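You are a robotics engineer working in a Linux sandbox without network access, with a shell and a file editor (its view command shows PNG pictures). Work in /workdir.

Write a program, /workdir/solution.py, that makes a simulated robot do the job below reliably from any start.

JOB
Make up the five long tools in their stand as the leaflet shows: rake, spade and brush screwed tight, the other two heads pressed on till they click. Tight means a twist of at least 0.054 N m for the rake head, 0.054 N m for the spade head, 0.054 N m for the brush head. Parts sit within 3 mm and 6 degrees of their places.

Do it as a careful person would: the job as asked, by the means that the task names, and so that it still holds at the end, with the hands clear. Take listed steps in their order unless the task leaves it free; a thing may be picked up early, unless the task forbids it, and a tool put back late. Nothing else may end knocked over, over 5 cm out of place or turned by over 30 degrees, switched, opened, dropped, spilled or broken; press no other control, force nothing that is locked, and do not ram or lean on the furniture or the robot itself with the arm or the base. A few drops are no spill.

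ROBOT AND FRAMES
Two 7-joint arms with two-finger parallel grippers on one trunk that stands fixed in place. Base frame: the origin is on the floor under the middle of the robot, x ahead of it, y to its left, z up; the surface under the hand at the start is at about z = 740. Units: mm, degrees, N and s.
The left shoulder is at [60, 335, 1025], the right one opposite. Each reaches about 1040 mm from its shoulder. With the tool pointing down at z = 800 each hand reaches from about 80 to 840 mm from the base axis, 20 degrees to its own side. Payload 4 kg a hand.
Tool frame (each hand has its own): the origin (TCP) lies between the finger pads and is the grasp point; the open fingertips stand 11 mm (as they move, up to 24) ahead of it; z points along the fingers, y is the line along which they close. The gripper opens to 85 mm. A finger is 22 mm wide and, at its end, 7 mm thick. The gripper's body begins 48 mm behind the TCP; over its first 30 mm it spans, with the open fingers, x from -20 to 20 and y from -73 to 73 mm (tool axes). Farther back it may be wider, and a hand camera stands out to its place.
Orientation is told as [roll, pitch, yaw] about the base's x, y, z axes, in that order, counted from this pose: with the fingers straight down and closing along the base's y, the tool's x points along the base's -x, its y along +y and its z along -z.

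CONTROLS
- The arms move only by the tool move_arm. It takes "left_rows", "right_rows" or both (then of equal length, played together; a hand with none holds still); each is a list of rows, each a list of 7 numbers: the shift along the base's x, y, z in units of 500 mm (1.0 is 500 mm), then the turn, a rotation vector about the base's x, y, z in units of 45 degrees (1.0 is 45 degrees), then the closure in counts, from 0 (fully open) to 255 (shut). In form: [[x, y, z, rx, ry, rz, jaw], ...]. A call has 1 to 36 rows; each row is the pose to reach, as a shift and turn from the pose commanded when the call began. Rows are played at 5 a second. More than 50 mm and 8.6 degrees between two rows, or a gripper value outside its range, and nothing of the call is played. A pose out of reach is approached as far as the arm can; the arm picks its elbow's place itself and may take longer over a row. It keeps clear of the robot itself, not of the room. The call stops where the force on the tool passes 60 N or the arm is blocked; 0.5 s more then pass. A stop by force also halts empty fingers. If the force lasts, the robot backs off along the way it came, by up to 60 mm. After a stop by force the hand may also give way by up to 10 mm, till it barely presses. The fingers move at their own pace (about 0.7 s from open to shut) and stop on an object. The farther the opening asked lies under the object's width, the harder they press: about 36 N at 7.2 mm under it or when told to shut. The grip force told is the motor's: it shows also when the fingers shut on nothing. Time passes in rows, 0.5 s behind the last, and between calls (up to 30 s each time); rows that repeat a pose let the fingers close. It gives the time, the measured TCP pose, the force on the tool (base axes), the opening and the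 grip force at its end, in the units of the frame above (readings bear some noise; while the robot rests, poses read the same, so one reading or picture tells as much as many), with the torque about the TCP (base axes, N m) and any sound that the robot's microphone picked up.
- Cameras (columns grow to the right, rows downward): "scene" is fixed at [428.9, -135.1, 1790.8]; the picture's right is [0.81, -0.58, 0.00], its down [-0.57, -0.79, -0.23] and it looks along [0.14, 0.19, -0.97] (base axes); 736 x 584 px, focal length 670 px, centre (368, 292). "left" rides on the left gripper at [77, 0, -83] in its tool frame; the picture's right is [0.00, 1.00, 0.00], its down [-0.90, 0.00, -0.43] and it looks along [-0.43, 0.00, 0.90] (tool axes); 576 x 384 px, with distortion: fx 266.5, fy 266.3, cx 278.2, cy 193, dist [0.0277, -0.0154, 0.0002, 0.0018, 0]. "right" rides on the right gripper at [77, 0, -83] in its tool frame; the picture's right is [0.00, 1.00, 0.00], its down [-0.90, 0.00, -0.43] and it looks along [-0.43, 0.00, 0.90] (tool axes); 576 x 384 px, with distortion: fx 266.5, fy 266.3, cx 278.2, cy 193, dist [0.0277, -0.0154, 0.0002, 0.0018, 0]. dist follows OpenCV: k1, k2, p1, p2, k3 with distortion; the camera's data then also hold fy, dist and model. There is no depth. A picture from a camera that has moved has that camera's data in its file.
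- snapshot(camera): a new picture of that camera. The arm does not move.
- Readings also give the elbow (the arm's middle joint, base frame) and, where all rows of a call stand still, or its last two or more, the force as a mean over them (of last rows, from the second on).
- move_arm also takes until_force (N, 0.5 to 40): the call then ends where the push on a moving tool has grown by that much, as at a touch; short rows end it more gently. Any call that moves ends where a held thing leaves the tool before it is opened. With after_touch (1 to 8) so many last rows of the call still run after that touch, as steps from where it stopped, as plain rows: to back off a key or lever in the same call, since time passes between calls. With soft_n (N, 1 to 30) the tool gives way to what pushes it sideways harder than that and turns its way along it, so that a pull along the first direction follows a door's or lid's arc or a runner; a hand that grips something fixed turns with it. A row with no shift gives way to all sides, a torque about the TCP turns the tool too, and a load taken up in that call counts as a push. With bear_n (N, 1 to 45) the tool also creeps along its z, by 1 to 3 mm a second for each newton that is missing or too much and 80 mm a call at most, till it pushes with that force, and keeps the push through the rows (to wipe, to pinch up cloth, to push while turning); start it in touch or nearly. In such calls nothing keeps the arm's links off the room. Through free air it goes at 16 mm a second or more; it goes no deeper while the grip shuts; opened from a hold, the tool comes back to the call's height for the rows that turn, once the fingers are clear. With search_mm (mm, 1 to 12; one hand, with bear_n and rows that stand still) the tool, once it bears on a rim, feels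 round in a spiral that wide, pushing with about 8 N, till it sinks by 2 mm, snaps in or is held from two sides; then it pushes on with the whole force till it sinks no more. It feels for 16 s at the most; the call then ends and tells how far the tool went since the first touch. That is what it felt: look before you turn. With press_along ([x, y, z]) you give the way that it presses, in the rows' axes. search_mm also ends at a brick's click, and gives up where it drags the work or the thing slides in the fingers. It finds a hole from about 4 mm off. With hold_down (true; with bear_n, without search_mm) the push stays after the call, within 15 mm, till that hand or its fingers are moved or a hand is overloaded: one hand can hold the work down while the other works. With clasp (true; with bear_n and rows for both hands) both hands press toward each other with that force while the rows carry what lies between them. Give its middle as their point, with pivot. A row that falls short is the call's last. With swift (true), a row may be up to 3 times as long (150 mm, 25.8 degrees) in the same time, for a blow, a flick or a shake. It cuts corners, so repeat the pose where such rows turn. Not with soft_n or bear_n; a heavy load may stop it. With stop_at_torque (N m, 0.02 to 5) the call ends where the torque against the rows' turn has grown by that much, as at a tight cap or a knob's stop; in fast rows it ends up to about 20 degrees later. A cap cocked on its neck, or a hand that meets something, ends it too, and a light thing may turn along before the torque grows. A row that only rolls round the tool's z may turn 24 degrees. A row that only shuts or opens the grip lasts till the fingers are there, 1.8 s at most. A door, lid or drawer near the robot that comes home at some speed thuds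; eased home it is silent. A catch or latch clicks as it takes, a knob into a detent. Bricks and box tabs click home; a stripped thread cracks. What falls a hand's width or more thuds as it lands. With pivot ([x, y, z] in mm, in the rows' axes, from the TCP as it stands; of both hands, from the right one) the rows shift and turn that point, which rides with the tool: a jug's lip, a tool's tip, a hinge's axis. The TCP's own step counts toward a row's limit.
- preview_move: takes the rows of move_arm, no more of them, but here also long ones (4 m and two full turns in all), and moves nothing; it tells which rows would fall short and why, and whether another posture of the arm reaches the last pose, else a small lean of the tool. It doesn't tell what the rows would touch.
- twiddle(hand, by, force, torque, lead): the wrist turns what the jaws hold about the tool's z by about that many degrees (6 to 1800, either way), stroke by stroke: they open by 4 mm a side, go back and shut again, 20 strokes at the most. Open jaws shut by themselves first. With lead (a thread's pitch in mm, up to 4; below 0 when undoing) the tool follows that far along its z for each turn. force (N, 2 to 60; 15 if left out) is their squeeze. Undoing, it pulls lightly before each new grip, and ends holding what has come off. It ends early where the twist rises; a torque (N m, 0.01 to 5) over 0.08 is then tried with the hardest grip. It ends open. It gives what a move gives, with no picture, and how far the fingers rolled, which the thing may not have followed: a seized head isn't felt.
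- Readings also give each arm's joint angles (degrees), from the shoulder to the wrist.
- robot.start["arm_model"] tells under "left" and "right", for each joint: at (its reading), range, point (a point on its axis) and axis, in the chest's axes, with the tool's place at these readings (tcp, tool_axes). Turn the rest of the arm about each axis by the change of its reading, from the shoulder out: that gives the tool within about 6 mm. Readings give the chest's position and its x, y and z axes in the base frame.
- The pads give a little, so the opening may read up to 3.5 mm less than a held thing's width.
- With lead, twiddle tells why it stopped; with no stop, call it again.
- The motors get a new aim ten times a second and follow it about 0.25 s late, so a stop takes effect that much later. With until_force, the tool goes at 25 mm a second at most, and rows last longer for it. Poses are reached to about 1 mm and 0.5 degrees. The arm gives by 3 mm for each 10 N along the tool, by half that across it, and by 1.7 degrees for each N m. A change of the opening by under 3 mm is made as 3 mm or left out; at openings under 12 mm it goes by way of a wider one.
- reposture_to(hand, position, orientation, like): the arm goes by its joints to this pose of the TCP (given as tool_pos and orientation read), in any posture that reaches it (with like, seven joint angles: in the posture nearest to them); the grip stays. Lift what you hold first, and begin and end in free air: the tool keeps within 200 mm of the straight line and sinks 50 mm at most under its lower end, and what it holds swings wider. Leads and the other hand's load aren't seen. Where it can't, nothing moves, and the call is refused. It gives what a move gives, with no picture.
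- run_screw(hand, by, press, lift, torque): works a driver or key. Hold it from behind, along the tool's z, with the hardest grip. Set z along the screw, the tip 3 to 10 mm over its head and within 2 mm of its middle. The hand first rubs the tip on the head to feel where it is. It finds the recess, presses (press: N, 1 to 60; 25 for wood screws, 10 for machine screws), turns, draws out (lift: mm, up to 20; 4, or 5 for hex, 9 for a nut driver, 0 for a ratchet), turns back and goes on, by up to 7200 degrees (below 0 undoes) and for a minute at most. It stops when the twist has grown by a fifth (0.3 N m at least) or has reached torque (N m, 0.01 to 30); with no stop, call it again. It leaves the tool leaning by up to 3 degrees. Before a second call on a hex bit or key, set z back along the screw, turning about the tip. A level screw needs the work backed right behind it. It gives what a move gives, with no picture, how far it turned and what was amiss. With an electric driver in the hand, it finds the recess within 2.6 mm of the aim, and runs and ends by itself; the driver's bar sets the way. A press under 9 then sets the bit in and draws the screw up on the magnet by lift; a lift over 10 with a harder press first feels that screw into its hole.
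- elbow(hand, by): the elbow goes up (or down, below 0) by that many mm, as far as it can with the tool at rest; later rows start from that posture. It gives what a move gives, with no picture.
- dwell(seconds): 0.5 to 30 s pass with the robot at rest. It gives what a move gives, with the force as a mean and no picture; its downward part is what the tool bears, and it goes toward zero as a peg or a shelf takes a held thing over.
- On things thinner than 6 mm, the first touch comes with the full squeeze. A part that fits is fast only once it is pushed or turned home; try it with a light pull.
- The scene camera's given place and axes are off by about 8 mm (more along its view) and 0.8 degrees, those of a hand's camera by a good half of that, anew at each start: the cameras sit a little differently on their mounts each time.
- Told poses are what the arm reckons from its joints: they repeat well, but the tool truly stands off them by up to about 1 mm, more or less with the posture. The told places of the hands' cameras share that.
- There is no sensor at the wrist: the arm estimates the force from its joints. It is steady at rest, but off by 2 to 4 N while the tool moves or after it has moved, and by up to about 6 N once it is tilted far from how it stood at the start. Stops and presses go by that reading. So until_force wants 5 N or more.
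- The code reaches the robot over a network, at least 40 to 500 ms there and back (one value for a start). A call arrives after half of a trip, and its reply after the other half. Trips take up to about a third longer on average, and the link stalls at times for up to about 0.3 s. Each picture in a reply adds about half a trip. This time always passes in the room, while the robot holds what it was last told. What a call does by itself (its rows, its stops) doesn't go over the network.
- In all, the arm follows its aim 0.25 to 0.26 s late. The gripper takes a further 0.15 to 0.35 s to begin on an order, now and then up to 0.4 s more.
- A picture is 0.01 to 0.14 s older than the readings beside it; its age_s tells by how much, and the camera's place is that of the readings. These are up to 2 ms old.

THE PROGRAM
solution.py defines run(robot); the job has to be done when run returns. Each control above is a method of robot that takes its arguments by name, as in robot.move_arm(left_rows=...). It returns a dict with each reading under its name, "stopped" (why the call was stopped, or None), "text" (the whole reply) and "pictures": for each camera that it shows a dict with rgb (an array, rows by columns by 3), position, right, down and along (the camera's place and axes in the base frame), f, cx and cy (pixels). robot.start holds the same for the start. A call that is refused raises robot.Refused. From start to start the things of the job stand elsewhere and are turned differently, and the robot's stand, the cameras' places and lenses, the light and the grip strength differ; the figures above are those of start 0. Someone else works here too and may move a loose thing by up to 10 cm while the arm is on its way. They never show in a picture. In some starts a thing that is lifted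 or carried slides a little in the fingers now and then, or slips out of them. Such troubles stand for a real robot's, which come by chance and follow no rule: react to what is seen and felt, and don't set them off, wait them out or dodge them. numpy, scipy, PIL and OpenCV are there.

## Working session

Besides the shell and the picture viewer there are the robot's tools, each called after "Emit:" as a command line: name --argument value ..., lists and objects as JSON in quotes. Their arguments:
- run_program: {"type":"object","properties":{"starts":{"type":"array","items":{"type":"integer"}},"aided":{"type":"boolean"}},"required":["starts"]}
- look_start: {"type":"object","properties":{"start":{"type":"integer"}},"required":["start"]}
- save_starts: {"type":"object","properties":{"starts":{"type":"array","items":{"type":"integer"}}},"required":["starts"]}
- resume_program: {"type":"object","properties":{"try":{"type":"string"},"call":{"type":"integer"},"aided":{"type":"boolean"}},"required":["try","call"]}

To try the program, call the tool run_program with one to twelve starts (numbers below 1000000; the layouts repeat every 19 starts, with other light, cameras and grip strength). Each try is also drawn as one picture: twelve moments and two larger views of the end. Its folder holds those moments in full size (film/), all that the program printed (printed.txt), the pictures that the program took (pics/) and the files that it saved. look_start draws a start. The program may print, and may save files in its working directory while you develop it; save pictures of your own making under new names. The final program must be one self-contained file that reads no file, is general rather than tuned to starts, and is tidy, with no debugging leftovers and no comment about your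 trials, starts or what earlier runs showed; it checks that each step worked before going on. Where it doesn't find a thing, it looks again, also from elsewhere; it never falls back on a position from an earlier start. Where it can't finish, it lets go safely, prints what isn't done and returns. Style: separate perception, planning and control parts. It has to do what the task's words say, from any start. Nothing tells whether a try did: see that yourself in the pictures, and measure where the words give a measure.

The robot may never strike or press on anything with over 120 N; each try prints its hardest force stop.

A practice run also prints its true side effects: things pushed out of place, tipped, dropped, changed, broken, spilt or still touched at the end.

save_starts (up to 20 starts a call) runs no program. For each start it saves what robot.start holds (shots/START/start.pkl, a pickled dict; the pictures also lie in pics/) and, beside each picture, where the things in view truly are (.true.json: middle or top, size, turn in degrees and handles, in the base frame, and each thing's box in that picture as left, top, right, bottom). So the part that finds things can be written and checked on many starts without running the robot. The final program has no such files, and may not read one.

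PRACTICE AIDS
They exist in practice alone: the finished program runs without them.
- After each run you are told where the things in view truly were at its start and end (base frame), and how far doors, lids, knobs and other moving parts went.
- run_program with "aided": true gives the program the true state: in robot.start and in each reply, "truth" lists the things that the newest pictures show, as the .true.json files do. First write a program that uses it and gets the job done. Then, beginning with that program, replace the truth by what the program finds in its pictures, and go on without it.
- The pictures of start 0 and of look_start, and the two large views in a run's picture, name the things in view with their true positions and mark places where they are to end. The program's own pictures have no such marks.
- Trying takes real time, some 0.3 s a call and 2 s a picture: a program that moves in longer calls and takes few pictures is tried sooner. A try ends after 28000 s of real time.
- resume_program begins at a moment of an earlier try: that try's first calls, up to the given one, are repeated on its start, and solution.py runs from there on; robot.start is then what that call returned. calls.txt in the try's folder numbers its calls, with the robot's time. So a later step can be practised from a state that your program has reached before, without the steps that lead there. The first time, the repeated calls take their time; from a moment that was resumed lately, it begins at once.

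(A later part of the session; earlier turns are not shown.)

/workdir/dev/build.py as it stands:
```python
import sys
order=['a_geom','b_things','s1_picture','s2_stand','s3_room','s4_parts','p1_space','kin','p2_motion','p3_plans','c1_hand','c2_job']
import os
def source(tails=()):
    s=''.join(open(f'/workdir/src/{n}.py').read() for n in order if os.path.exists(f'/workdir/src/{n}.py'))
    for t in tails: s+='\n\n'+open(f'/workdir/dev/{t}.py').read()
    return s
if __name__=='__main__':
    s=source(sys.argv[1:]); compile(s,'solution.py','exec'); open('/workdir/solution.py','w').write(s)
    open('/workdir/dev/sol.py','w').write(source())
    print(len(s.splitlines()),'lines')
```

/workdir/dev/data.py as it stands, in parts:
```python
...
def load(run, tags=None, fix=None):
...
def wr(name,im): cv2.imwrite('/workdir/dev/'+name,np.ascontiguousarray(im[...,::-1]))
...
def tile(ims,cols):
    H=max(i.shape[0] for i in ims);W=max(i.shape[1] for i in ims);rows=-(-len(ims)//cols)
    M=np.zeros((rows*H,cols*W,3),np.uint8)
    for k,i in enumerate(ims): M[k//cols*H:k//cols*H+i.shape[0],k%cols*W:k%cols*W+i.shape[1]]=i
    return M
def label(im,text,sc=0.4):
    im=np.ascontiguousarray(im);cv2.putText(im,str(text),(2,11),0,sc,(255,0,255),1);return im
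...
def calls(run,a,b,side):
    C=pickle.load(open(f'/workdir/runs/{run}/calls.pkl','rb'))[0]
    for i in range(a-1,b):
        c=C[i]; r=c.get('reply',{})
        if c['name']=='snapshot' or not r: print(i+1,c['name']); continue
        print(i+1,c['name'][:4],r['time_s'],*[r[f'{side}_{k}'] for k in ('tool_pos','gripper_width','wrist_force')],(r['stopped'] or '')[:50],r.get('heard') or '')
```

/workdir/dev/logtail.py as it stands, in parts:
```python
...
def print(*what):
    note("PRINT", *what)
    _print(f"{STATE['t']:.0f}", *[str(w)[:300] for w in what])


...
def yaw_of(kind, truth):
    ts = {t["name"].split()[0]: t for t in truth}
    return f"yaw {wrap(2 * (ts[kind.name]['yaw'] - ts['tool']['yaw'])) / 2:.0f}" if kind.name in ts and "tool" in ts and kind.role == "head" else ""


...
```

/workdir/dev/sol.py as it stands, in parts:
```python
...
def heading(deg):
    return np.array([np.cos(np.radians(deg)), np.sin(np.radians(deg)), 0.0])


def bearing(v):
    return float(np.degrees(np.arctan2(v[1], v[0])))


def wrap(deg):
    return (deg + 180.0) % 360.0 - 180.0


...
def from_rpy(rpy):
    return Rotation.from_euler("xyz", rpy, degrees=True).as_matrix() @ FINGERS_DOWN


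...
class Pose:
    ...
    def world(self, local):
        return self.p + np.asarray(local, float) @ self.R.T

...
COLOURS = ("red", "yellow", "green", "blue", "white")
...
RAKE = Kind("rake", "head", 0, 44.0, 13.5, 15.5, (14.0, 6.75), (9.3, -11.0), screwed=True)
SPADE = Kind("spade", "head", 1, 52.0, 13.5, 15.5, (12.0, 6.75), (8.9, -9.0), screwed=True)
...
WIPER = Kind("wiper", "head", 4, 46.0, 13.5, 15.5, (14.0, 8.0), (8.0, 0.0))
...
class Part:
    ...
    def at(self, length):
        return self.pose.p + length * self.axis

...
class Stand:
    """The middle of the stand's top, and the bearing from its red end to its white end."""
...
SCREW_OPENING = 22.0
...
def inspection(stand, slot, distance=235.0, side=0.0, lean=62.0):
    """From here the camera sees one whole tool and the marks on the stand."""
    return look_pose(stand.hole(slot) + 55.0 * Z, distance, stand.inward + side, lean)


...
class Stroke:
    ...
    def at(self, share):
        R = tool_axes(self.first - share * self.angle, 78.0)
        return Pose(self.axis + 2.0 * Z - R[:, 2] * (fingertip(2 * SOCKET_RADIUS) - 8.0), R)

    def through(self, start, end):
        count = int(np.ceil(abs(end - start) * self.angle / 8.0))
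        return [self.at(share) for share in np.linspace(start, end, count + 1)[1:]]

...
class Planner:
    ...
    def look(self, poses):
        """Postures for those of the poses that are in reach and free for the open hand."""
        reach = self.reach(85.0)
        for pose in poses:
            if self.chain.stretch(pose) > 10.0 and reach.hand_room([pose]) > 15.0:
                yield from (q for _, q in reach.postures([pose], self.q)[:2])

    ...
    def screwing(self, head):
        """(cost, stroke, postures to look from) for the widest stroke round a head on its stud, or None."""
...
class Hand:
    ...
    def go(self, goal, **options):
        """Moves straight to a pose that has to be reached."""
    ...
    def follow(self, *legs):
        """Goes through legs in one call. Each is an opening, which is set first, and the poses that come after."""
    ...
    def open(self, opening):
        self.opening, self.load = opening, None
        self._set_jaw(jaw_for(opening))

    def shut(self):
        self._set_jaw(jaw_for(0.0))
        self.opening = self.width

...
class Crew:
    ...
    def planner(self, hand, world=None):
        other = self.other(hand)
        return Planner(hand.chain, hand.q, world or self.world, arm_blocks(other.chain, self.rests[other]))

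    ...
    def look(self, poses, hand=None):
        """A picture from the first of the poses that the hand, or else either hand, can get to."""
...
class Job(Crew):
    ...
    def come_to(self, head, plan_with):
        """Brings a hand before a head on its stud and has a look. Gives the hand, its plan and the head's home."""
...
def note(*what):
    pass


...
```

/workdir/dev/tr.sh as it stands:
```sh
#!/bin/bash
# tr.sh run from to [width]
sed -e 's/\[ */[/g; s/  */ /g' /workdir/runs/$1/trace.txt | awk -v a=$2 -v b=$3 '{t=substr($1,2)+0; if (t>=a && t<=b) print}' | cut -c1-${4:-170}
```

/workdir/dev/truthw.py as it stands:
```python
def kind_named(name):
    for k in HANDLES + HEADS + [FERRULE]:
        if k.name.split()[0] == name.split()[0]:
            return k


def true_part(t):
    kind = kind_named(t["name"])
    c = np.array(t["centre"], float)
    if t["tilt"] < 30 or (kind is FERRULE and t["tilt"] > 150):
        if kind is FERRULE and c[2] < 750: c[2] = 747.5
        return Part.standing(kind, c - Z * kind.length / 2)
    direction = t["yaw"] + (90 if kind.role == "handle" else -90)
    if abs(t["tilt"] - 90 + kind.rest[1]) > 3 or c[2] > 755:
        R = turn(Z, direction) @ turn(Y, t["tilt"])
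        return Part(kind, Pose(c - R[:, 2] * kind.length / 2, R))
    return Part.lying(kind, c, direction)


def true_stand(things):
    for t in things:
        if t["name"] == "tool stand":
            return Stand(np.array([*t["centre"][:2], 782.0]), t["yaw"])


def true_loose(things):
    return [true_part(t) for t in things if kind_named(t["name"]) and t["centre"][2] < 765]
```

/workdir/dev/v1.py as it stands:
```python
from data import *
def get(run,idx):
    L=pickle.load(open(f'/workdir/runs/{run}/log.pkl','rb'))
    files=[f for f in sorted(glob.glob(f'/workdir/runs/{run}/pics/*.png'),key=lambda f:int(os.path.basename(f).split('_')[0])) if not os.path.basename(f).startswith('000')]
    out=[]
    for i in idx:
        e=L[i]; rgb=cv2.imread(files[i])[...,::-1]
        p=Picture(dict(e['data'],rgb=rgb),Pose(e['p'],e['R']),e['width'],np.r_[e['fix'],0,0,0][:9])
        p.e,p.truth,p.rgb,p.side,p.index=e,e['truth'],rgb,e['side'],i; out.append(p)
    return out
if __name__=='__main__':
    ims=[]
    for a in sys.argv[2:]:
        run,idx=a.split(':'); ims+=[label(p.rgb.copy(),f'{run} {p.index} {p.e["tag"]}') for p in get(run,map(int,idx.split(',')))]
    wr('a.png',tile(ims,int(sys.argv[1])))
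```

```bash
cd /workdir; ls shots | head -30 | tr '\n' ' '; ls shots/0/pics start0/pics; python - <<'E'
import json
d=json.load(open('shots/0/pics/000_scene.true.json'))
print(type(d), list(d.keys()) if isinstance(d,dict) else len(d))
T=d if isinstance(d,list) else d[list(d.keys())[0]]
for t in T:
    if any(n in t['name'] for n in ('wiper','rake','stand','red')): print(t)
print([t['name'] for t in T])
E
```

```text
0 1 10 11 12 13 14 15 16 17 18 2 3 4 5 6 7 8 9 shots/0/pics:
000_left.json
000_left.png
000_left.true.json
000_right.json
000_right.png
000_right.true.json
000_scene.json
000_scene.png
000_scene.true.json

start0/pics:
000_left.json
000_left.png
000_right.json
000_right.png
000_scene.json
000_scene.png
<class 'dict'> ['time_s', 'things']Traceback (most recent call last):
  File "<stdin>", line 5, in <module>
TypeError: 'float' object is not iterable
```

View /workdir/runs/030_start53/film.png

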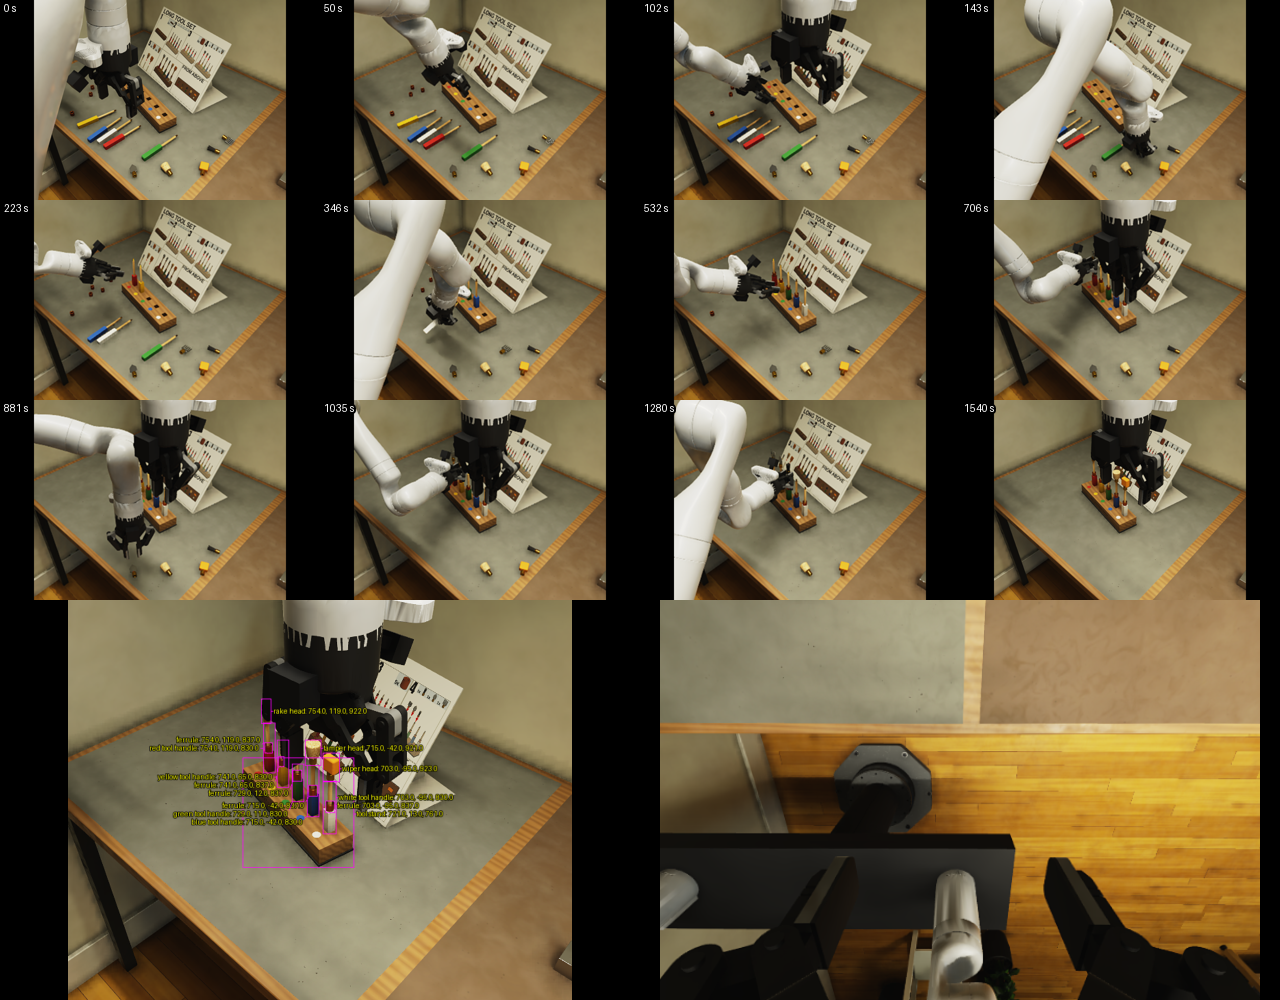

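```bash
cd /workdir/dev; cat > exp2.py <<'E'
def _truth(self, head, what, sides=(0.0,)):
    for side in sides:
        with suppress(NoWay):
            pic = self.look([inspection(self.world.stand, head.slot, d, side, lean) for d in (235.0, 270.0) for lean in (62.0, 54.0, 70.0)])
            g = lambda n: [t for t in pic.truth if t["name"].startswith(n)]
            note("YAW", what, side, head.name, [(t["centre"], t["tilt"]) for t in g(head.name)], yaw_of(head, pic.truth), "handle", [t["yaw"] for t in g(COLOURS[head.slot])])
def _nudge(self, head, angle):
    hand, stroke = self.come_to(head, lambda planner: planner.screwing(head))
    a, b = 0.5 + angle / 2 / stroke.angle, 0.5 - angle / 2 / stroke.angle
    hand.open(SCREW_OPENING)
    hand.go(stroke.entry, step=15.0, turn_step=5.0)
    hand.go(stroke.at(0.5), step=12.0)
    hand.follow((SCREW_OPENING, stroke.through(0.5, a)))
    hand.shut()
    hand.follow((0.0, stroke.through(a, b)))
    hand.robot.dwell(seconds=1.0)
    hand.open(SCREW_OPENING)
    hand.follow((SCREW_OPENING, stroke.through(b, 0.5)))
    hand.go(stroke.entry, step=15.0)
def _wrap(name, angles):
    f = getattr(Job, name)
    def g(self, head):
        if head in (RAKE, SPADE, WIPER):
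            _truth(self, head, "placed", (0.0, 40.0, -40.0))
            for angle in angles[head.name]:
                _nudge(self, head, angle)
                _truth(self, head, f"nudged {angle}", (0.0, 40.0, -40.0))
        r = f(self, head)
        if head in (RAKE, SPADE, WIPER): _truth(self, head, "fastened", (0.0, 40.0, -40.0))
        if head is WIPER:
            _nudge(self, head, -15.0); _truth(self, head, "after", (0.0, 40.0, -40.0))
        return r
    setattr(Job, name, g)
_wrap("screw", dict(rake=[25.0], spade=[-10.0, 20.0]))
_wrap("press", dict(wiper=[20.0, -8.0]))
E
python mkres.py 030_start53:rake 030_start33:rake 030_start93:rake; python build.py logtail exp2 res
```

```text
030_start53 rake call 370 refused before 0 370 571.4 s dwell 571.4
030_start33 rake call 373 refused before 2 373 619.5 s dwell 619.5
030_start93 rake call 384 refused before 4 384 706.4 s dwell 706.4
2397 lines
```

Emit:
resume_program --try "030_start53" --call 370 --aided true

```text
start 53: the program ran to its end; ended at 2304 s after 866 calls; force stops 0; side effects: none; picture: runs/035_start53/film.png
truly, at the start (base frame, mm): tool stand middle [721.0, 13.0, 761.0], turned -103.0 degrees; red tool handle middle [546.0, -40.0, 748.0], turned -96.0 degrees; ferrule middle [610.0, 239.0, 747.0], turned -44.0 degrees; yellow tool handle middle [540.0, 101.0, 748.0], turned -102.0 degrees; ferrule middle [644.0, 273.0, 747.0], turned 1.0 degrees; green tool handle middle [602.0, -170.0, 748.0], turned -95.0 degrees; ferrule middle [488.0, 193.0, 747.0], turned 171.0 degrees; blue tool handle middle [528.0, 34.0, 748.0], turned -88.0 degrees; ferrule middle [663.0, 225.0, 747.0], turned -54.0 degrees; white tool handle middle [545.0, 0.0, 748.0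], turned -90.0 degrees; ferrule middle [735.0, 259.0, 747.0], turned 143.0 degrees; rake head middle [790.0, -322.0, 745.0], turned 4.0 degrees; spade head middle [472.0, -171.0, 745.0], turned 148.0 degrees; brush head middle [715.0, -313.0, 747.0], turned -163.0 degrees; tamper head middle [544.0, -251.0, 751.0], turned -105.0 degrees; wiper head middle [627.0, -332.0, 748.0], turned 114.0 degrees
truly, at the end (base frame, mm): tool stand middle [721.0, 13.0, 761.0], turned -104.0 degrees; red tool handle middle [754.0, 119.0, 830.0], turned -103.0 degrees; ferrule middle [728.0, 12.0, 837.0], turned -72.0 degrees; yellow tool handle middle [741.0, 65.0, 830.0], turned -106.0 degrees; ferrule middle [715.0, -42.0, 837.0], turned -43.0 degrees; green tool handle middle [728.0, 11.0, 830.0], turned -104.0 degrees; ferrule middle [702.0, -95.0, 837.0], turned 156.0 degrees; blue tool handle middle [715.0, -42.0, 830.0], turned -104.0 degrees; ferrule middle [754.0, 119.0, 837.0], turned -66.0 degrees; white tool handle middle [703.0, -96.0, 830.0], turned -106.0 degrees; ferrule middle [741.0, 65.0, 837.0], turned 97.0 degrees; rake head middle [754.0, 119.0, 922.0], turned 81.0 degrees; spade head middle [741.0, 65.0, 926.0], turned 64.0 degrees; brush head middle [728.0, 11.0, 920.0], turned 156.0 degrees; tamper head middle [715.0, -42.0, 921.0], turned 154.0 degrees; wiper head middle [703.0, -96.0, 923.0], turned 80.0 degrees
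1803 Setback: the brush did not get tight.
2304 All five tools are made up.
2304 end, cpu 15, 75 pictures
```

```bash
cd /workdir/dev; ./tr.sh 035_start53 0 9999 200 | grep -E "YAW.* 0.0 |PRINT|heard|twist"
```

```text
[619s c31 p4] YAW placed 0.0 rake [([754.0, 118.0, 925.0], 0)] yaw 6 handle [-103.0]
[674s c62 p8] YAW nudged 25.0 0.0 rake [([754.0, 118.0, 925.0], 0)] yaw 9 handle [-101.0]
[722s c86 p11] twist rake 80.0 -0.039 True
[754s c94 p11] twist rake 400.0 0.015 True
[786s c102 p11] twist rake 720.0 0.001 True
[796s c107 p11] twist rake 800.0 0.012 True
[828s c115 p11] twist rake 1120.0 0.012 True
[861s c123 p11] twist rake 1440.0 -0.071 True
[871s c128 p11] twist rake 1520.0 0.037 True
[882s c133 p11] twist rake 1600.0 0.09 True
[892s c138 p11] twist rake 1680.0 0.052 True
[903s c143 p11] twist rake 1760.0 0.163 True
[913s c148 p11] twist rake 1840.0 0.079 True
[924s c153 p11] twist rake 1920.0 0.002 True
[934s c158 p11] twist rake 2000.0 0.054 True
[945s c163 p11] twist rake 2080.0 0.076 True
[955s c168 p11] twist rake 2160.0 0.219 True
[965s c173 p11] twist rake 2240.0 0.068 True
[974s c179 p12] YAW fastened 0.0 rake [([754.0, 118.0, 922.0], 0)] yaw 5 handle [-102.0]
[1054s c224 p19] YAW placed 0.0 spade [([741.0, 65.0, 929.0], 0)] yaw 2 handle [-104.0]
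[1106s c254 p23] YAW nudged -10.0 0.0 spade [([741.0, 65.0, 929.0], 0)] yaw -8 handle [-106.0]
[1156s c284 p27] YAW nudged 20.0 0.0 spade [([741.0, 65.0, 929.0], 0)] yaw 11 handle [-102.0]
[1201s c308 p30] twist spade 55.0 0.015 True
[1237s c318 p30] twist spade 385.0 0.026 True
[1276s c329 p30] twist spade 770.0 -0.02 True
[1311s c339 p30] twist spade 1100.0 0.019 True
[1351s c350 p30] twist spade 1485.0 0.127 True
[1359s c355 p30] twist spade 1540.0 0.036 True
[1368s c360 p30] twist spade 1595.0 -0.011 True
[1377s c365 p30] twist spade 1650.0 0.144 True
[1385s c370 p30] twist spade 1705.0 0.066 True
[1394s c375 p30] twist spade 1760.0 0.249 True
[1402s c381 p31] YAW fastened 0.0 spade [([741.0, 65.0, 926.0], 0)] yaw -13 handle [-105.0]
[1506s c438 p38] twist brush 55.0 -0.001 True
[1543s c448 p38] twist brush 385.0 -0.008 True
[1584s c459 p38] twist brush 770.0 0.021 True
[1622s c469 p38] twist brush 1100.0 0.193 True
[1662s c480 p38] twist brush 1485.0 0.347 True
[1671s c485 p38] twist brush 1540.0 0.399 True
[1680s c490 p38] twist brush 1595.0 -0.075 True
[1688s c495 p38] twist brush 1650.0 -0.078 True
[1697s c500 p38] twist brush 1705.0 0.01 True
[1705s c505 p38] twist brush 1760.0 0.002 True
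[1714s c510 p38] twist brush 1815.0 0.004 True
[1722s c515 p38] twist brush 1870.0 0.16 True
[1731s c520 p38] twist brush 1925.0 0.078 True
[1740s c525 p38] twist brush 1980.0 0.022 True
[1748s c530 p38] twist brush 2035.0 -0.063 True
[1757s c535 p38] twist brush 2090.0 0.049 True
[1766s c540 p38] twist brush 2145.0 0.149 True
[1774s c545 p38] twist brush 2200.0 0.132 True
[1783s c550 p38] twist brush 2255.0 -0.088 True
[1792s c555 p38] twist brush 2310.0 -0.007 True
[1800s c560 p38] twist brush 2365.0 0.043 True
[1803s c562 p38] PRINT Setback: the brush did not get tight.
[1867s c603 p46] twist brush 2420.0 0.195 True
[1876s c608 p46] twist brush 2475.0 0.039 True
[1885s c613 p46] twist brush 2530.0 0.278 True
[1894s c618 p46] twist brush 2585.0 0.258 True
[1902s c623 p46] twist brush 2640.0 0.03 True
[1911s c628 p46] twist brush 2695.0 0.024 True
[1920s c633 p46] twist brush 2750.0 0.094 True
[1928s c638 p46] twist brush 2805.0 0.042 True
[1937s c643 p46] twist brush 2860.0 -0.068 True
[1945s c648 p46] twist brush 2915.0 0.183 True
[1954s c653 p46] twist brush 2970.0 0.241 True
[1962s c658 p46] twist brush 3025.0 0.31 True
[2031s c700 p51] heard snap
[2090s c741 p56] YAW placed 0.0 wiper [([703.0, -96.0, 927.0], 0)] yaw 7 handle [-104.0]
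[2137s c769 p60] YAW nudged 20.0 0.0 wiper [([702.0, -96.0, 929.0], 1)] yaw 26 handle [-102.0]
[2183s c797 p64] YAW nudged -8.0 0.0 wiper [([702.0, -96.0, 929.0], 1)] yaw 19 handle [-106.0]
[2216s c815 p67] heard snap
[2223s c821 p68] YAW fastened 0.0 wiper [([702.0, -96.0, 923.0], 0)] yaw 19 handle [-104.0]
[2269s c849 p72] YAW after 0.0 wiper [([703.0, -96.0, 923.0], 0)] yaw 4 handle [-106.0]
[2304s c866 p75] PRINT All five tools are made up.
[2304s c866 p75] PRINT end, cpu 15, 75 pictures
```

```bash
cd /workdir/dev; python - <<'E'
from data import *
import re
for run in sorted(glob.glob('/workdir/runs/0[23][0589]_*')):
    if not os.path.exists(run+'/log.pkl') or int(os.path.basename(run)[:3])<28: continue
    L=pickle.load(open(f'{run}/log.pkl','rb')); C=pickle.load(open(f'{run}/calls.pkl','rb'))[0]
    for name in ('rake','wiper'):
        prev=None
        for i,e in enumerate(L):
            if e.get('task') and e['task'][0]==name:
                g=lambda e,n:[t for t in e['truth'] if t['name'].startswith(n)]
                if prev is not None and prev['tag']=='check_hold' and e['tag'] in('come_to','_truth') and g(e,name) and g(e,'tool') and g(prev,name):
                    s=prev['side']
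                    cs=C[prev['call']:e['call']]
                    sinks=[k for k,c in enumerate(cs) if 'until_force' in c['args']]
                    k=sinks[-1]; P=[np.array(c['reply'][f'{s}_tool_pos']) for c in cs[k-1:k+2]]
                    inw=heading(Stand(*e['stand']).inward); side=np.cross(Z,inw)
                    inhand=wrap(2*(g(prev,name)[0]['yaw']-bearing(prev['R'][:,1])))/2
                    hy=wrap(2*(bearing(from_rpy(cs[k]['reply'][f'{s}_orientation'])[:,1])-g(e,'tool')[0]['yaw']))/2
                    print(os.path.basename(run),name,s[0],f"inhand {inhand:.0f} hand {hy:.1f} placed {wrap(2*(g(e,name)[0]['yaw']-g(e,'tool')[0]['yaw']))/2:.0f} z {g(e,name)[0]['centre'][2]:.0f} sinks {len(sinks)}",
                      'sink d',np.round([(P[1]-P[0])@inw,(P[1]-P[0])@side],1),'open d',np.round([(P[2]-P[1])@inw,(P[2]-P[1])@side,(P[2]-P[1])[2]],1),'off',np.round([(g(e,name)[0]['centre']-P[2])@inw,(g(e,name)[0]['centre']-P[2])@side],1))
                prev=e
E
```

```text
028_start12 rake l inhand 0 hand -0.0 placed 0 z 925 sinks 1 sink d [0.6 0. ] open d [-0.8 -0.   1.3] off [20.5 -0.2]
028_start2 rake l inhand 0 hand -0.3 placed -1 z 925 sinks 1 sink d [ 1.5 -0.1] open d [-1.5  0.2 -0.5] off [20.5  0.3]
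028_start2 wiper r inhand 0 hand -0.3 placed 1 z 923 sinks 1 sink d [1.2 1. ] open d [-1.4 -0.9  0.6] off [18.7 -0.9]
028_start4 rake r inhand -3 hand -0.2 placed -2 z 925 sinks 1 sink d [ 0.8 -0.4] open d [-0.5  0.4 -0.4] off [20.  -1.7]
028_start4 wiper l inhand -1 hand -0.4 placed -1 z 927 sinks 1 sink d [ 0.2 -0.6] open d [-0.8  0.3 -0.8] off [22.2 -0.7]
028_start7 rake r inhand -1 hand 0.2 placed 0 z 925 sinks 2 sink d [ 0.7 -0.4] open d [-1.1  0.5 -1. ] off [18.9 -0. ]
028_start7 wiper r inhand -0 hand -0.0 placed 0 z 927 sinks 2 sink d [3.2 1.2] open d [-0.  -0.1 -0.2] off [15.6  0.3]
029_start10 rake r inhand -1 hand 0.0 placed -2 z 925 sinks 2 sink d [1.2 0.7] open d [-1.4  0.  -0.2] off [15.7 -0.2]
029_start10 wiper r inhand -0 hand -0.1 placed 0 z 927 sinks 1 sink d [0.9 0.1] open d [-1.2 -0.3 -0.9] off [19.3 -0.5]
029_start11 rake r inhand 3 hand 3.3 placed 7 z 925 sinks 1 sink d [0.1 0.7] open d [-1.2 -0.7 -0.8] off [18.2  0.8]
029_start12 rake l inhand -6 hand -0.1 placed -12 z 925 sinks 1 sink d [ 1.7 -0.2] open d [-1.7  0.8 -1.1] off [18.3 -1. ]
029_start12 wiper l inhand 0 hand -0.3 placed 0 z 928 sinks 1 sink d [ 1.1 -0.6] open d [-0.9  0.3 -0.1] off [17.9 -0. ]
029_start3 rake r inhand -4 hand -0.2 placed -5 z 925 sinks 1 sink d [ 0.7 -0.5] open d [-0.7 -0.6 -0.9] off [17.8  0.1]
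029_start3 wiper r inhand 0 hand -0.3 placed 0 z 927 sinks 1 sink d [1.1 0.1] open d [-1.5  0.2  0.2] off [17.9  0.3]
029_start8 rake r inhand -1 hand 0.5 placed -1 z 925 sinks 1 sink d [1.2 1. ] open d [ 0.1 -0.2  0. ] off [15.9  0.1]
029_start8 wiper r inhand 1 hand 0.0 placed 1 z 928 sinks 1 sink d [0.1 0.3] open d [-1.1  0.2  0.2] off [17.5  1.1]
030_start32 rake r inhand 0 hand -0.5 placed 0 z 925 sinks 2 sink d [ 1.1 -0.1] open d [-1.6 -0.5 -0.7] off [15.8  0.6]
030_start32 wiper r inhand 0 hand -0.4 placed 0 z 927 sinks 2 sink d [1.8 1.1] open d [-0.1  0.  -0.1] off [14.7 -2.3]
030_start33 rake r inhand 5 hand 0.3 placed 9 z 925 sinks 2 sink d [1.6 0. ] open d [ 0.  -0.1  0.1] off [16.4 -0.7]
030_start33 wiper r inhand -0 hand 0.3 placed -11 z 790 sinks 1 sink d [0.6 0.7] open d [-0.5 -0.   0.1] off [-21.7 -13.9]
030_start33 wiper l inhand -1 hand 0.4 placed 1 z 925 sinks 1 sink d [ 0.7 -0.6] open d [-1.   0.3  0.7] off [17.6 -1.4]
030_start37 rake r inhand 2 hand 0.0 placed 3 z 925 sinks 1 sink d [0.6 0.6] open d [-1.  -0.4 -1.4] off [17.8 -0.4]
030_start37 wiper r inhand -0 hand 0.0 placed 0 z 928 sinks 1 sink d [ 0.8 -0.4] open d [0. 0. 0.] off [17.3  0.3]
030_start43 rake l inhand -2 hand -0.0 placed -3 z 925 sinks 1 sink d [0.9 0.2] open d [-1.4 -0.4 -0.9] off [18.2 -1. ]
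030_start43 wiper l inhand 0 hand -0.3 placed -1 z 927 sinks 1 sink d [ 0.9 -1.1] open d [-1.5 -0.  -1.3] off [19.   0.1]
030_start53 rake r inhand 2 hand -0.3 placed 8 z 925 sinks 2 sink d [0.8 0.9] open d [-0.1 -0.1 -0.2] off [16.2 -1.7]
030_start53 wiper r inhand 0 hand 0.5 placed 8 z 928 sinks 2 sink d [0.9 0.2] open d [-1.4 -0.1  0.2] off [17.1 -1.1]
030_start63 rake r inhand 2 hand 0.1 placed 3 z 925 sinks 1 sink d [0.3 1. ] open d [ 0.  -0.2 -0.1] off [18.2 -2.4]
030_start63 wiper r inhand 1 hand 0.2 placed 0 z 927 sinks 1 sink d [1.  0.3] open d [-1.4 -0.6 -0.1] off [19.6  0.3]
030_start73 rake r inhand 1 hand -0.5 placed 1 z 925 sinks 1 sink d [ 0.9 -0.5] open d [-1.   0.  -0.9] off [17.6  0.5]
030_start73 wiper r inhand 0 hand -0.5 placed -1 z 925 sinks 1 sink d [1.2 0.7] open d [-0.3 -0.9  1.6] off [18.4  0.5]
030_start85 rake r inhand 3 hand 0.0 placed 4 z 925 sinks 1 sink d [ 0.5 -0.2] open d [-1.5  0.4 -0.8] off [18.1 -0.4]
030_start85 wiper r inhand 0 hand 8.7 placed 0 z 924 sinks 1 sink d [ 0.6 -0.1] open d [-0.4 -0.7  0.8] off [-24.1  -3.2]
030_start93 rake r inhand 0 hand -0.4 placed -1 z 925 sinks 1 sink d [0.7 0.1] open d [-1.1  0.1 -1.2] off [16.4 -0.6]
030_start93 wiper r inhand -1 hand -0.4 placed -5 z 924 sinks 1 sink d [0.5 0.5] open d [0.  0.  0.2] off [17.2  0.9]
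035_start53 rake r inhand 2 hand -0.4 placed 6 z 925 sinks 1 sink d [1.2 0.8] open d [-1.  -0.7 -0.8] off [18.1 -0.6]
035_start53 wiper r inhand -0 hand 0.6 placed 7 z 927 sinks 2 sink d [0.1 0.1] open d [-0.6  0.4 -0.2] off [17.7 -1.9]
```

```bash
cd /workdir; cat src/s1_picture.py
```

```text
# ======================================================================================================
# Perception: pictures, and the outlines of things in them
# ======================================================================================================

class Picture:
    """A picture of a hand's camera. The nine numbers of `fix` correct the camera's told place on the hand (mm),
    its told axes (degrees), and the told place of the hand itself (mm)."""

    def __init__(self, data, tool, opening, fix):
        self.tone = np.log(np.asarray(data["rgb"], np.float32) + 16.0)  # a colour cast only shifts these values
        self.told_tool, self.opening = tool, opening
        self.focal = np.array([data["f"], data.get("fy", data["f"])])
        self.centre, self.lens = np.array([data["cx"], data["cy"]]), np.array(data.get("dist", np.zeros(5)), float)
        axes = Rotation.from_matrix(np.array([data["right"], data["down"], data["along"]]).T).as_matrix()
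        self.told = Pose(np.array(data["position"], float), axes)
        self.correct(fix)

    def correct(self, fix):
        """Sets the camera's place, and marks what the fingers hide from there."""
        self.eye, self.tool = self.corrected(fix).shifted(fix[6:]), self.told_tool.shifted(fix[6:])
        self.clear = np.ones(self.tone.shape[:2], np.float32)
        margin = 0.5 if self.opening < 40.0 else 2.5 if np.any(fix) else 7.0
        self.clear = self.behind([self.tool.world(corners) for corners in finger_bodies(self.opening)], margin).clear

    def corrected(self, fix):
        return Pose(self.told.world(fix[:3]), self.told.R @ Rotation.from_rotvec(fix[3:6], degrees=True).as_matrix())

    def behind(self, bodies, margin=2.0):
        """The same picture, less what some convex bodies (arrays of corners) hide."""
        rest = copy(self)
        rest.clear = self.clear.copy()
        for corners in bodies:
            corners = np.linspace(corners, corners[:, None], 5).reshape(-1, 3) if len(corners) < 20 else corners
            local = self.eye.local(corners)
            corners = corners[local[:, 2] > np.abs(local[:, :2]).max(axis=1) / 1.5]
            if len(corners) > 2:
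                hull = cv2.convexHull(self.project(corners).round().astype(np.int32))
                cv2.fillConvexPoly(rest.clear, hull, 0)
                cv2.polylines(rest.clear, [hull], True, 0, 1 + round(2 * margin / self.pixel_size(corners.mean(axis=0))))
        return rest

    def project(self, points, eye=None):
        local = (eye or self.eye).local(points)
        x, y = np.moveaxis((local[..., :2] / np.maximum(local[..., 2:], 1.0)).clip(-1.5, 1.5), -1, 0)
        k1, k2, p1, p2, k3 = self.lens
        r2 = x * x + y * y
        gain = 1 + r2 * (k1 + r2 * (k2 + r2 * k3))
        bent = [x * gain + 2 * p1 * x * y + p2 * (r2 + 2 * x * x), y * gain + p1 * (r2 + 2 * y * y) + 2 * p2 * x * y]
        return np.stack(bent, -1) * self.focal + self.centre

    def pixel_size(self, point):
        return max(self.eye.local(point)[2], 30.0) / self.focal[0]

    def read(self, pixels):
        """The tones at a table of pixels, and whether each is in plain view."""
        pixels = np.asarray(pixels, np.float32)
        return (cv2.remap(self.tone, pixels, None, cv2.INTER_LINEAR, borderMode=cv2.BORDER_REPLICATE),
                cv2.remap(self.clear, pixels, None, cv2.INTER_LINEAR) > 0.99)

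    def sample(self, points):
        return self.read(self.project(points))

    def grey(self, stand):
        """The tone of the mat round the stand."""
        points = grid(np.arange(-220.0, 130.0, 8.0), np.arange(-270.0, 400.0, 8.0), TABLE) + stand.top * [1, 1, 0]
        tones, seen = self.behind([stand_corners(stand)]).sample(points)
        tones = tones[seen] if seen.sum() > 30 else self.tone[::8, ::8].reshape(-1, 3)
        warmth = tones[:, 0] - tones[:, 2]
        return np.median(tones[warmth <= np.percentile(warmth, 15) + 0.15], axis=0)


def grid(xs, ys, z):
    return np.stack(np.broadcast_arrays(xs[:, None], ys[None, :], z), -1)


def shifted(image, di, dj):
    """An image whose element [i, j] is the given one's [i + di, j + dj]."""
    return np.roll(image, (-round(di), -round(dj)), (0, 1))


def box(x, y, low, high):
    return np.array([[i * x, j * y, z] for i in (-1, 1) for j in (-1, 1) for z in (low, high)], float)


def turned_body(*rings):
    """The corners of a round body, from its (length along, radius) pairs."""
    return np.array([r * heading(a) + s * Z for s, r in rings for a in range(0, 360, 15)])


def finger_bodies(opening):
    """The fingers and their links as convex bodies in the tool's frame."""
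    h, tip = opening / 2, fingertip(opening)
    knee, heel = finger_links(opening)
    finger = [np.r_[box(11.0, 3.5, tip - 1.0, tip) + (h + 3.5) * Y, box(11.0, 6.5, tip - 38.0, tip - 9.0) + (h + 6.5) * Y],
              np.r_[box(19.0, 8.0, tip - 52.0, tip - 37.0) + (h + 8.0) * Y, box(19.0, 8.0, -85.0, -75.0) + 13.0 * Y],
              np.r_[box(14.5, 7.5, -7.5, 9.0) + [0.0, *knee], box(14.5, 7.5, -7.5, 7.5) + [0.0, *heel]]]
    return [body * [1, side, 1] for body in finger for side in (-1, 1)]


def stand_corners(stand):
    return stand.pose.world(box(*STAND_HALF, -STAND_HEIGHT, 0.0))


@lru_cache(maxsize=None)
def bodies_of(kind):
    """A part as convex bodies: (material, corners in the part's frame)."""
    if kind.role == "handle":
        return [(COLOURS[kind.slot], box(8.0, 8.0, 0.0, GRIP_LENGTH)),
                ("wood", turned_body((GRIP_LENGTH, SHAFT_RADIUS), (SHAFT_END - 3.0, SHAFT_RADIUS), (SHAFT_END, 3.3))),
                ("brass", turned_body((SHAFT_END, STUD_RADIUS), (kind.length - 1.5, STUD_RADIUS), (kind.length, 1.2)))]
    if kind is FERRULE:
        return [("copper", turned_body((0.0, 8.0), (15.0, 8.0))),
                ("bore", turned_body((15.0, 5.3))), ("bore", turned_body((0.0, 5.3)))]
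    blade = np.array([[x, side * y, s] for s, y in ((17, 6.5), (22.5, 11.5), (38.5, 11.2), (52, 0))
                      for side in (-1, 1) for x in (-0.9, 0.9)])
    sponge = np.concatenate([box(8.0, 10.5, 20.5, 42.5), box(4.5, 14.0, 20.5, 42.5), box(4.5, 10.5, 17.0, 46.0),
                             box(6.6, 12.6, 18.4, 44.6), box(7.0, 13.0, 20.5, 42.5), box(7.0, 10.5, 18.0, 45.0)])
    bulk = {RAKE: [("steel", box(1.5, 14.0, 17.0, 27.0))]
            + [("tine", box(1.2, 1.2, 27.0, 44.0) + y * Y) for y in np.linspace(-12.8, 12.8, 5)],
            SPADE: [("steel", blade)],
            BRUSH: [("bristle", turned_body((17.0, 5.5), (40.0, 7.5)))],
            TAMPER: [("cork", turned_body((17.0, 10.6), (41.0, 13.5), (42.0, 12.5)))],
            WIPER: [("sponge", sponge)]}[kind]
    return [("brass", turned_body((0.0, SOCKET_RADIUS), (SOCKET_LENGTH, SOCKET_RADIUS), (17.0, 5.5)))] + bulk


def bodies_at(part):
    return [(material, part.pose.world(corners)) for material, corners in bodies_of(part.kind)]


def corners_of(parts):
    return [corners for part in parts for _, corners in bodies_at(part)]


def tool_corners(world):
    """What stands up out of the stand."""
    return [np.maximum(corners, [-np.inf, -np.inf, world.stand.top[2]]) for corners in corners_of(world.in_stand())]


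# Next to the mat's grey: the range of lightness, of red less green, and of green less blue.
MATERIALS = {
    "red": ((-1.4, 0.5), (0.35, 1.3), (-0.15, 0.15)),
    "yellow": ((-0.9, 0.5), (-0.03, 0.3), (0.5, 1.5)),
    "green": ((-1.4, 0.45), (-0.8, -0.2), (0.12, 0.75)),
    "blue": ((-1.3, 0.45), (-0.65, -0.13), (-0.8, -0.27)),
    "white": ((-0.3, 1.0), (-0.08, 0.05), (-0.2, 0.03)),
    "wood": ((-0.3, 0.6), (0.02, 0.2), (0.12, 0.42)),
    "brass": ((-1.3, 0.45), (0.08, 0.47), (0.3, 1.2)),
    "copper": ((-1.45, 0.3), (0.28, 0.9), (0.12, 0.75)),
    "bore": ((-2.0, -0.85), (0.15, 0.8), (-0.07, 0.35)),
    "steel": ((-0.3, 0.9), (-0.07, 0.05), (-0.2, 0.04)),
    "tine": ((-0.6, 0.8), (-0.07, 0.07), (-0.2, 0.05)),
    "bristle": ((-1.7, -0.65), (-0.03, 0.12), (-0.12, 0.08)),
    "cork": ((-0.45, 0.6), (-0.02, 0.26), (0.1, 0.48)),
    "sponge": ((-0.9, 0.35), (0.08, 0.6), (0.6, 1.3)),
}
SHADES = np.array([[1 / 3, 1, 0], [1 / 3, -1, 1], [1 / 3, 0, -1]], np.float32)


def likeness(tones, ranges):
    """How well tones, taken from the mat's, suit a material's ranges: 0 to 1."""
    ranges = np.asarray(ranges, np.float32)
    shades = tones @ SHADES
    out = np.maximum(np.maximum(ranges[..., 0] - shades, shades - ranges[..., 1]), 0) / np.float32([0.3, 0.12, 0.14])
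    return np.exp(-np.square(out).sum(-1))


def edginess(step):
    """How clear an edge a step in tone makes: 0 to 1."""
    size = np.sqrt(np.square(step).mean(-1))
    return size / (size + 0.2)


@dataclass(frozen=True, eq=False)
class Outline:
    """Points on the edges that an eye sees, their outward directions, points well inside, and the material there."""
    points: np.ndarray
    outward: np.ndarray
    inner: np.ndarray
    ranges: np.ndarray

    @staticmethod
    def of(bodies, eye, spacing):
        centre = np.mean([corners.mean(axis=0) for _, corners in bodies], axis=0)
        distance, view = np.linalg.norm(centre - eye), unit(centre - eye)
        plane = np.linalg.svd(view[None])[2][1:]

        def flat(points):
            return (points - eye) @ plane.T * (distance / ((points - eye) @ view))[:, None]

        nearer, columns = [], []
        for material, corners in sorted(bodies, key=lambda body: np.linalg.norm(body[1].mean(axis=0) - eye)):
            ring = corners[cv2.convexHull(flat(corners).astype(np.float32), returnPoints=False)[:, 0]]
            ring = np.r_[ring, ring[:1]]
            starts, sides = flat(ring)[:-1], np.diff(flat(ring), axis=0)
            lengths = np.linalg.norm(sides, axis=1) + 1e-9
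            normals = sides[:, ::-1] * [1, -1] / lengths[:, None]
            ends = np.cumsum(lengths)
            along = np.arange(spacing / 2, ends[-1], spacing)
            side = np.searchsorted(ends, along)
            points = ring[side + 1] + (ring[side] - ring[side + 1]) * ((ends[side] - along) / lengths[side])[:, None]
            shown = np.ones(len(points), bool)
            for other_starts, other_normals in nearer:
                shown &= ((flat(points)[:, None] - other_starts) * other_normals).sum(-1).max(axis=1) > 0.3
            nearer.append((starts, normals))
            outward = normals[side] @ plane
            depth = np.minimum(((flat(points) - flat(corners).mean(axis=0)) * normals[side]).sum(-1), 3.5)
            ranges = np.broadcast_to(MATERIALS[material], (len(points), 3, 2))
            columns.append([column[shown] for column in (points, outward, points - depth[:, None] * outward, ranges)])
        return Outline(*(np.concatenate(column) for column in zip(*columns)))

    @property
    def weights(self):
        """The few points at the ends of a long thing count more than the many along its sides."""
        return np.square(self.outward @ self.outward.T).mean(axis=1) ** -0.7

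    def across(self, picture):
        return unit(picture.project(self.points + 0.1 * self.outward) - picture.project(self.points))

    def match(self, picture, grey, move):
        """For each of a batch of motions: how well each point lies on an edge of its colour, and how much it counts."""
        pixels, across = picture.project(move(self.points)), self.across(picture)
        (inside, seen), (outside, also_seen) = picture.read(pixels - across), picture.read(pixels + across)
        colour = 1.0 if grey is None else likeness(picture.sample(move(self.inner))[0] - grey, self.ranges)
        return edginess(inside - outside) * (0.3 + 0.7 * colour), (seen & also_seen) * self.weights

    def gaps(self, picture, move):
        """For a batch of like motions: how many pixels each point lies from the edge next to it, and how sure that is."""
        pixels, across, steps = picture.project(move(self.points)), self.across(picture), np.linspace(-2.5, 2.5, 11)
        tones, seen = picture.read(pixels[0] + steps[:, None, None] * across)
        slopes = np.square(np.square(np.diff(np.exp(tones), axis=0)).sum(-1)) + 1e-6
        edge = (steps[1:] - 0.25) @ slopes / slopes.sum(axis=0)
        return ((pixels - pixels[0]) * across).sum(-1) - edge, seen.all(axis=0) * edginess(tones[2] - tones[-3]) ** 2


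def search(score, spans, steps, finest):
    """The best offsets within some spans: a grid of the given steps first, then finer ones round the best."""
    steps = np.array(steps, float)
    axes = [np.arange(-np.ceil(span / step), np.ceil(span / step) + 1) for span, step in zip(spans, steps)]
    offsets = np.stack(np.meshgrid(*axes, indexing="ij"), -1).reshape(-1, len(steps)) * steps
    around = np.stack(np.meshgrid(*[(0, -1, 1)] * len(steps), indexing="ij"), -1).reshape(-1, len(steps))
    best = offsets[np.argmax(score(offsets))]
    for _ in range(25):
        choice = np.argmax(score(best + around * steps / 2))
        best = best + around[choice] * steps / 2
        if choice == 0:
            steps = steps / 2
        if steps[0] <= finest:
            break
    return best
```

```bash
cd /workdir/dev; cat > t50.py <<'E'
from v1 import *
def cases(name):
    out=[]
    for run in sorted(glob.glob('/workdir/runs/0[2-9]*_*')):
        if not os.path.exists(run+'/log.pkl') or int(os.path.basename(run)[:3])<26: continue
        try: L=pickle.load(open(f'{run}/log.pkl','rb')); C=pickle.load(open(f'{run}/calls.pkl','rb'))[0]
        except Exception: continue
        if not isinstance(L[0].get('stand',0),(tuple,type(None))): continue
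        g=lambda e,n:[t for t in e['truth'] if t['name'].startswith(n)]
        for i,e in enumerate(L):
            prev=L[i-1]
            if i>1 and e.get('task') and e['task'][0]==name and prev['tag']=='check_hold' and e['tag'] in('come_to','_truth') and g(e,name) and g(e,name)[0]['centre'][2]>900:
                s=prev['side']; cs=C[prev['call']:e['call']]
                k=[k for k,c in enumerate(cs) if 'until_force' in c['args']][-1]
                roll=wrap(2*(g(e,name)[0]['yaw']-bearing(from_rpy(cs[k]['reply'][f'{s}_orientation'])[:,1])))/2
                out.append((os.path.basename(run),roll,get(os.path.basename(run),[i-2,i-1])))
    return out
if __name__=='__main__':
    ims=[]
    for name in ('rake','spade'):
        cs=cases(name); print(name,[(r,round(x)) for r,x,_ in cs])
        cs=sorted(cs,key=lambda c:c[1])
        for run,roll,ps in [cs[0],cs[2],cs[len(cs)//2],cs[-3],cs[-1]]:
            for p in ps:
                im=cv2.resize(p.rgb[130:280,220:340],None,fx=2.6,fy=2.6,interpolation=cv2.INTER_CUBIC)
                ims.append(label(im,f'{run[:3]}_{run[9:]} {roll:.0f}',0.5))
    ims=ims[0:10:2]+ims[1:10:2]+ims[10::2]+ims[11::2]
    wr('a.png',tile(ims,5))
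E
python t50.py
```

```text
rake [('028_start12', 0), ('028_start2', -1), ('028_start4', -2), ('028_start7', 0), ('029_start10', -2), ('029_start11', 4), ('029_start12', -12), ('029_start3', -5), ('029_start8', -1), ('030_start32', 0), ('030_start33', 9), ('030_start37', 3), ('030_start43', -3), ('030_start53', 8), ('030_start63', 3), ('030_start73', 1), ('030_start85', 4), ('030_start93', -1), ('035_start53', 6)]
spade [('028_start12', 12), ('028_start2', 2), ('028_start4', -12), ('028_start7', -10), ('029_start10', -11), ('029_start11', -8), ('029_start12', 14), ('029_start3', 6), ('029_start8', 1), ('030_start32', 4), ('030_start33', 11), ('030_start37', 10), ('030_start43', 10), ('030_start53', -9), ('030_start63', -6), ('030_start73', 5), ('030_start85', 0), ('030_start93', 5), ('035_start53', -9)]
```

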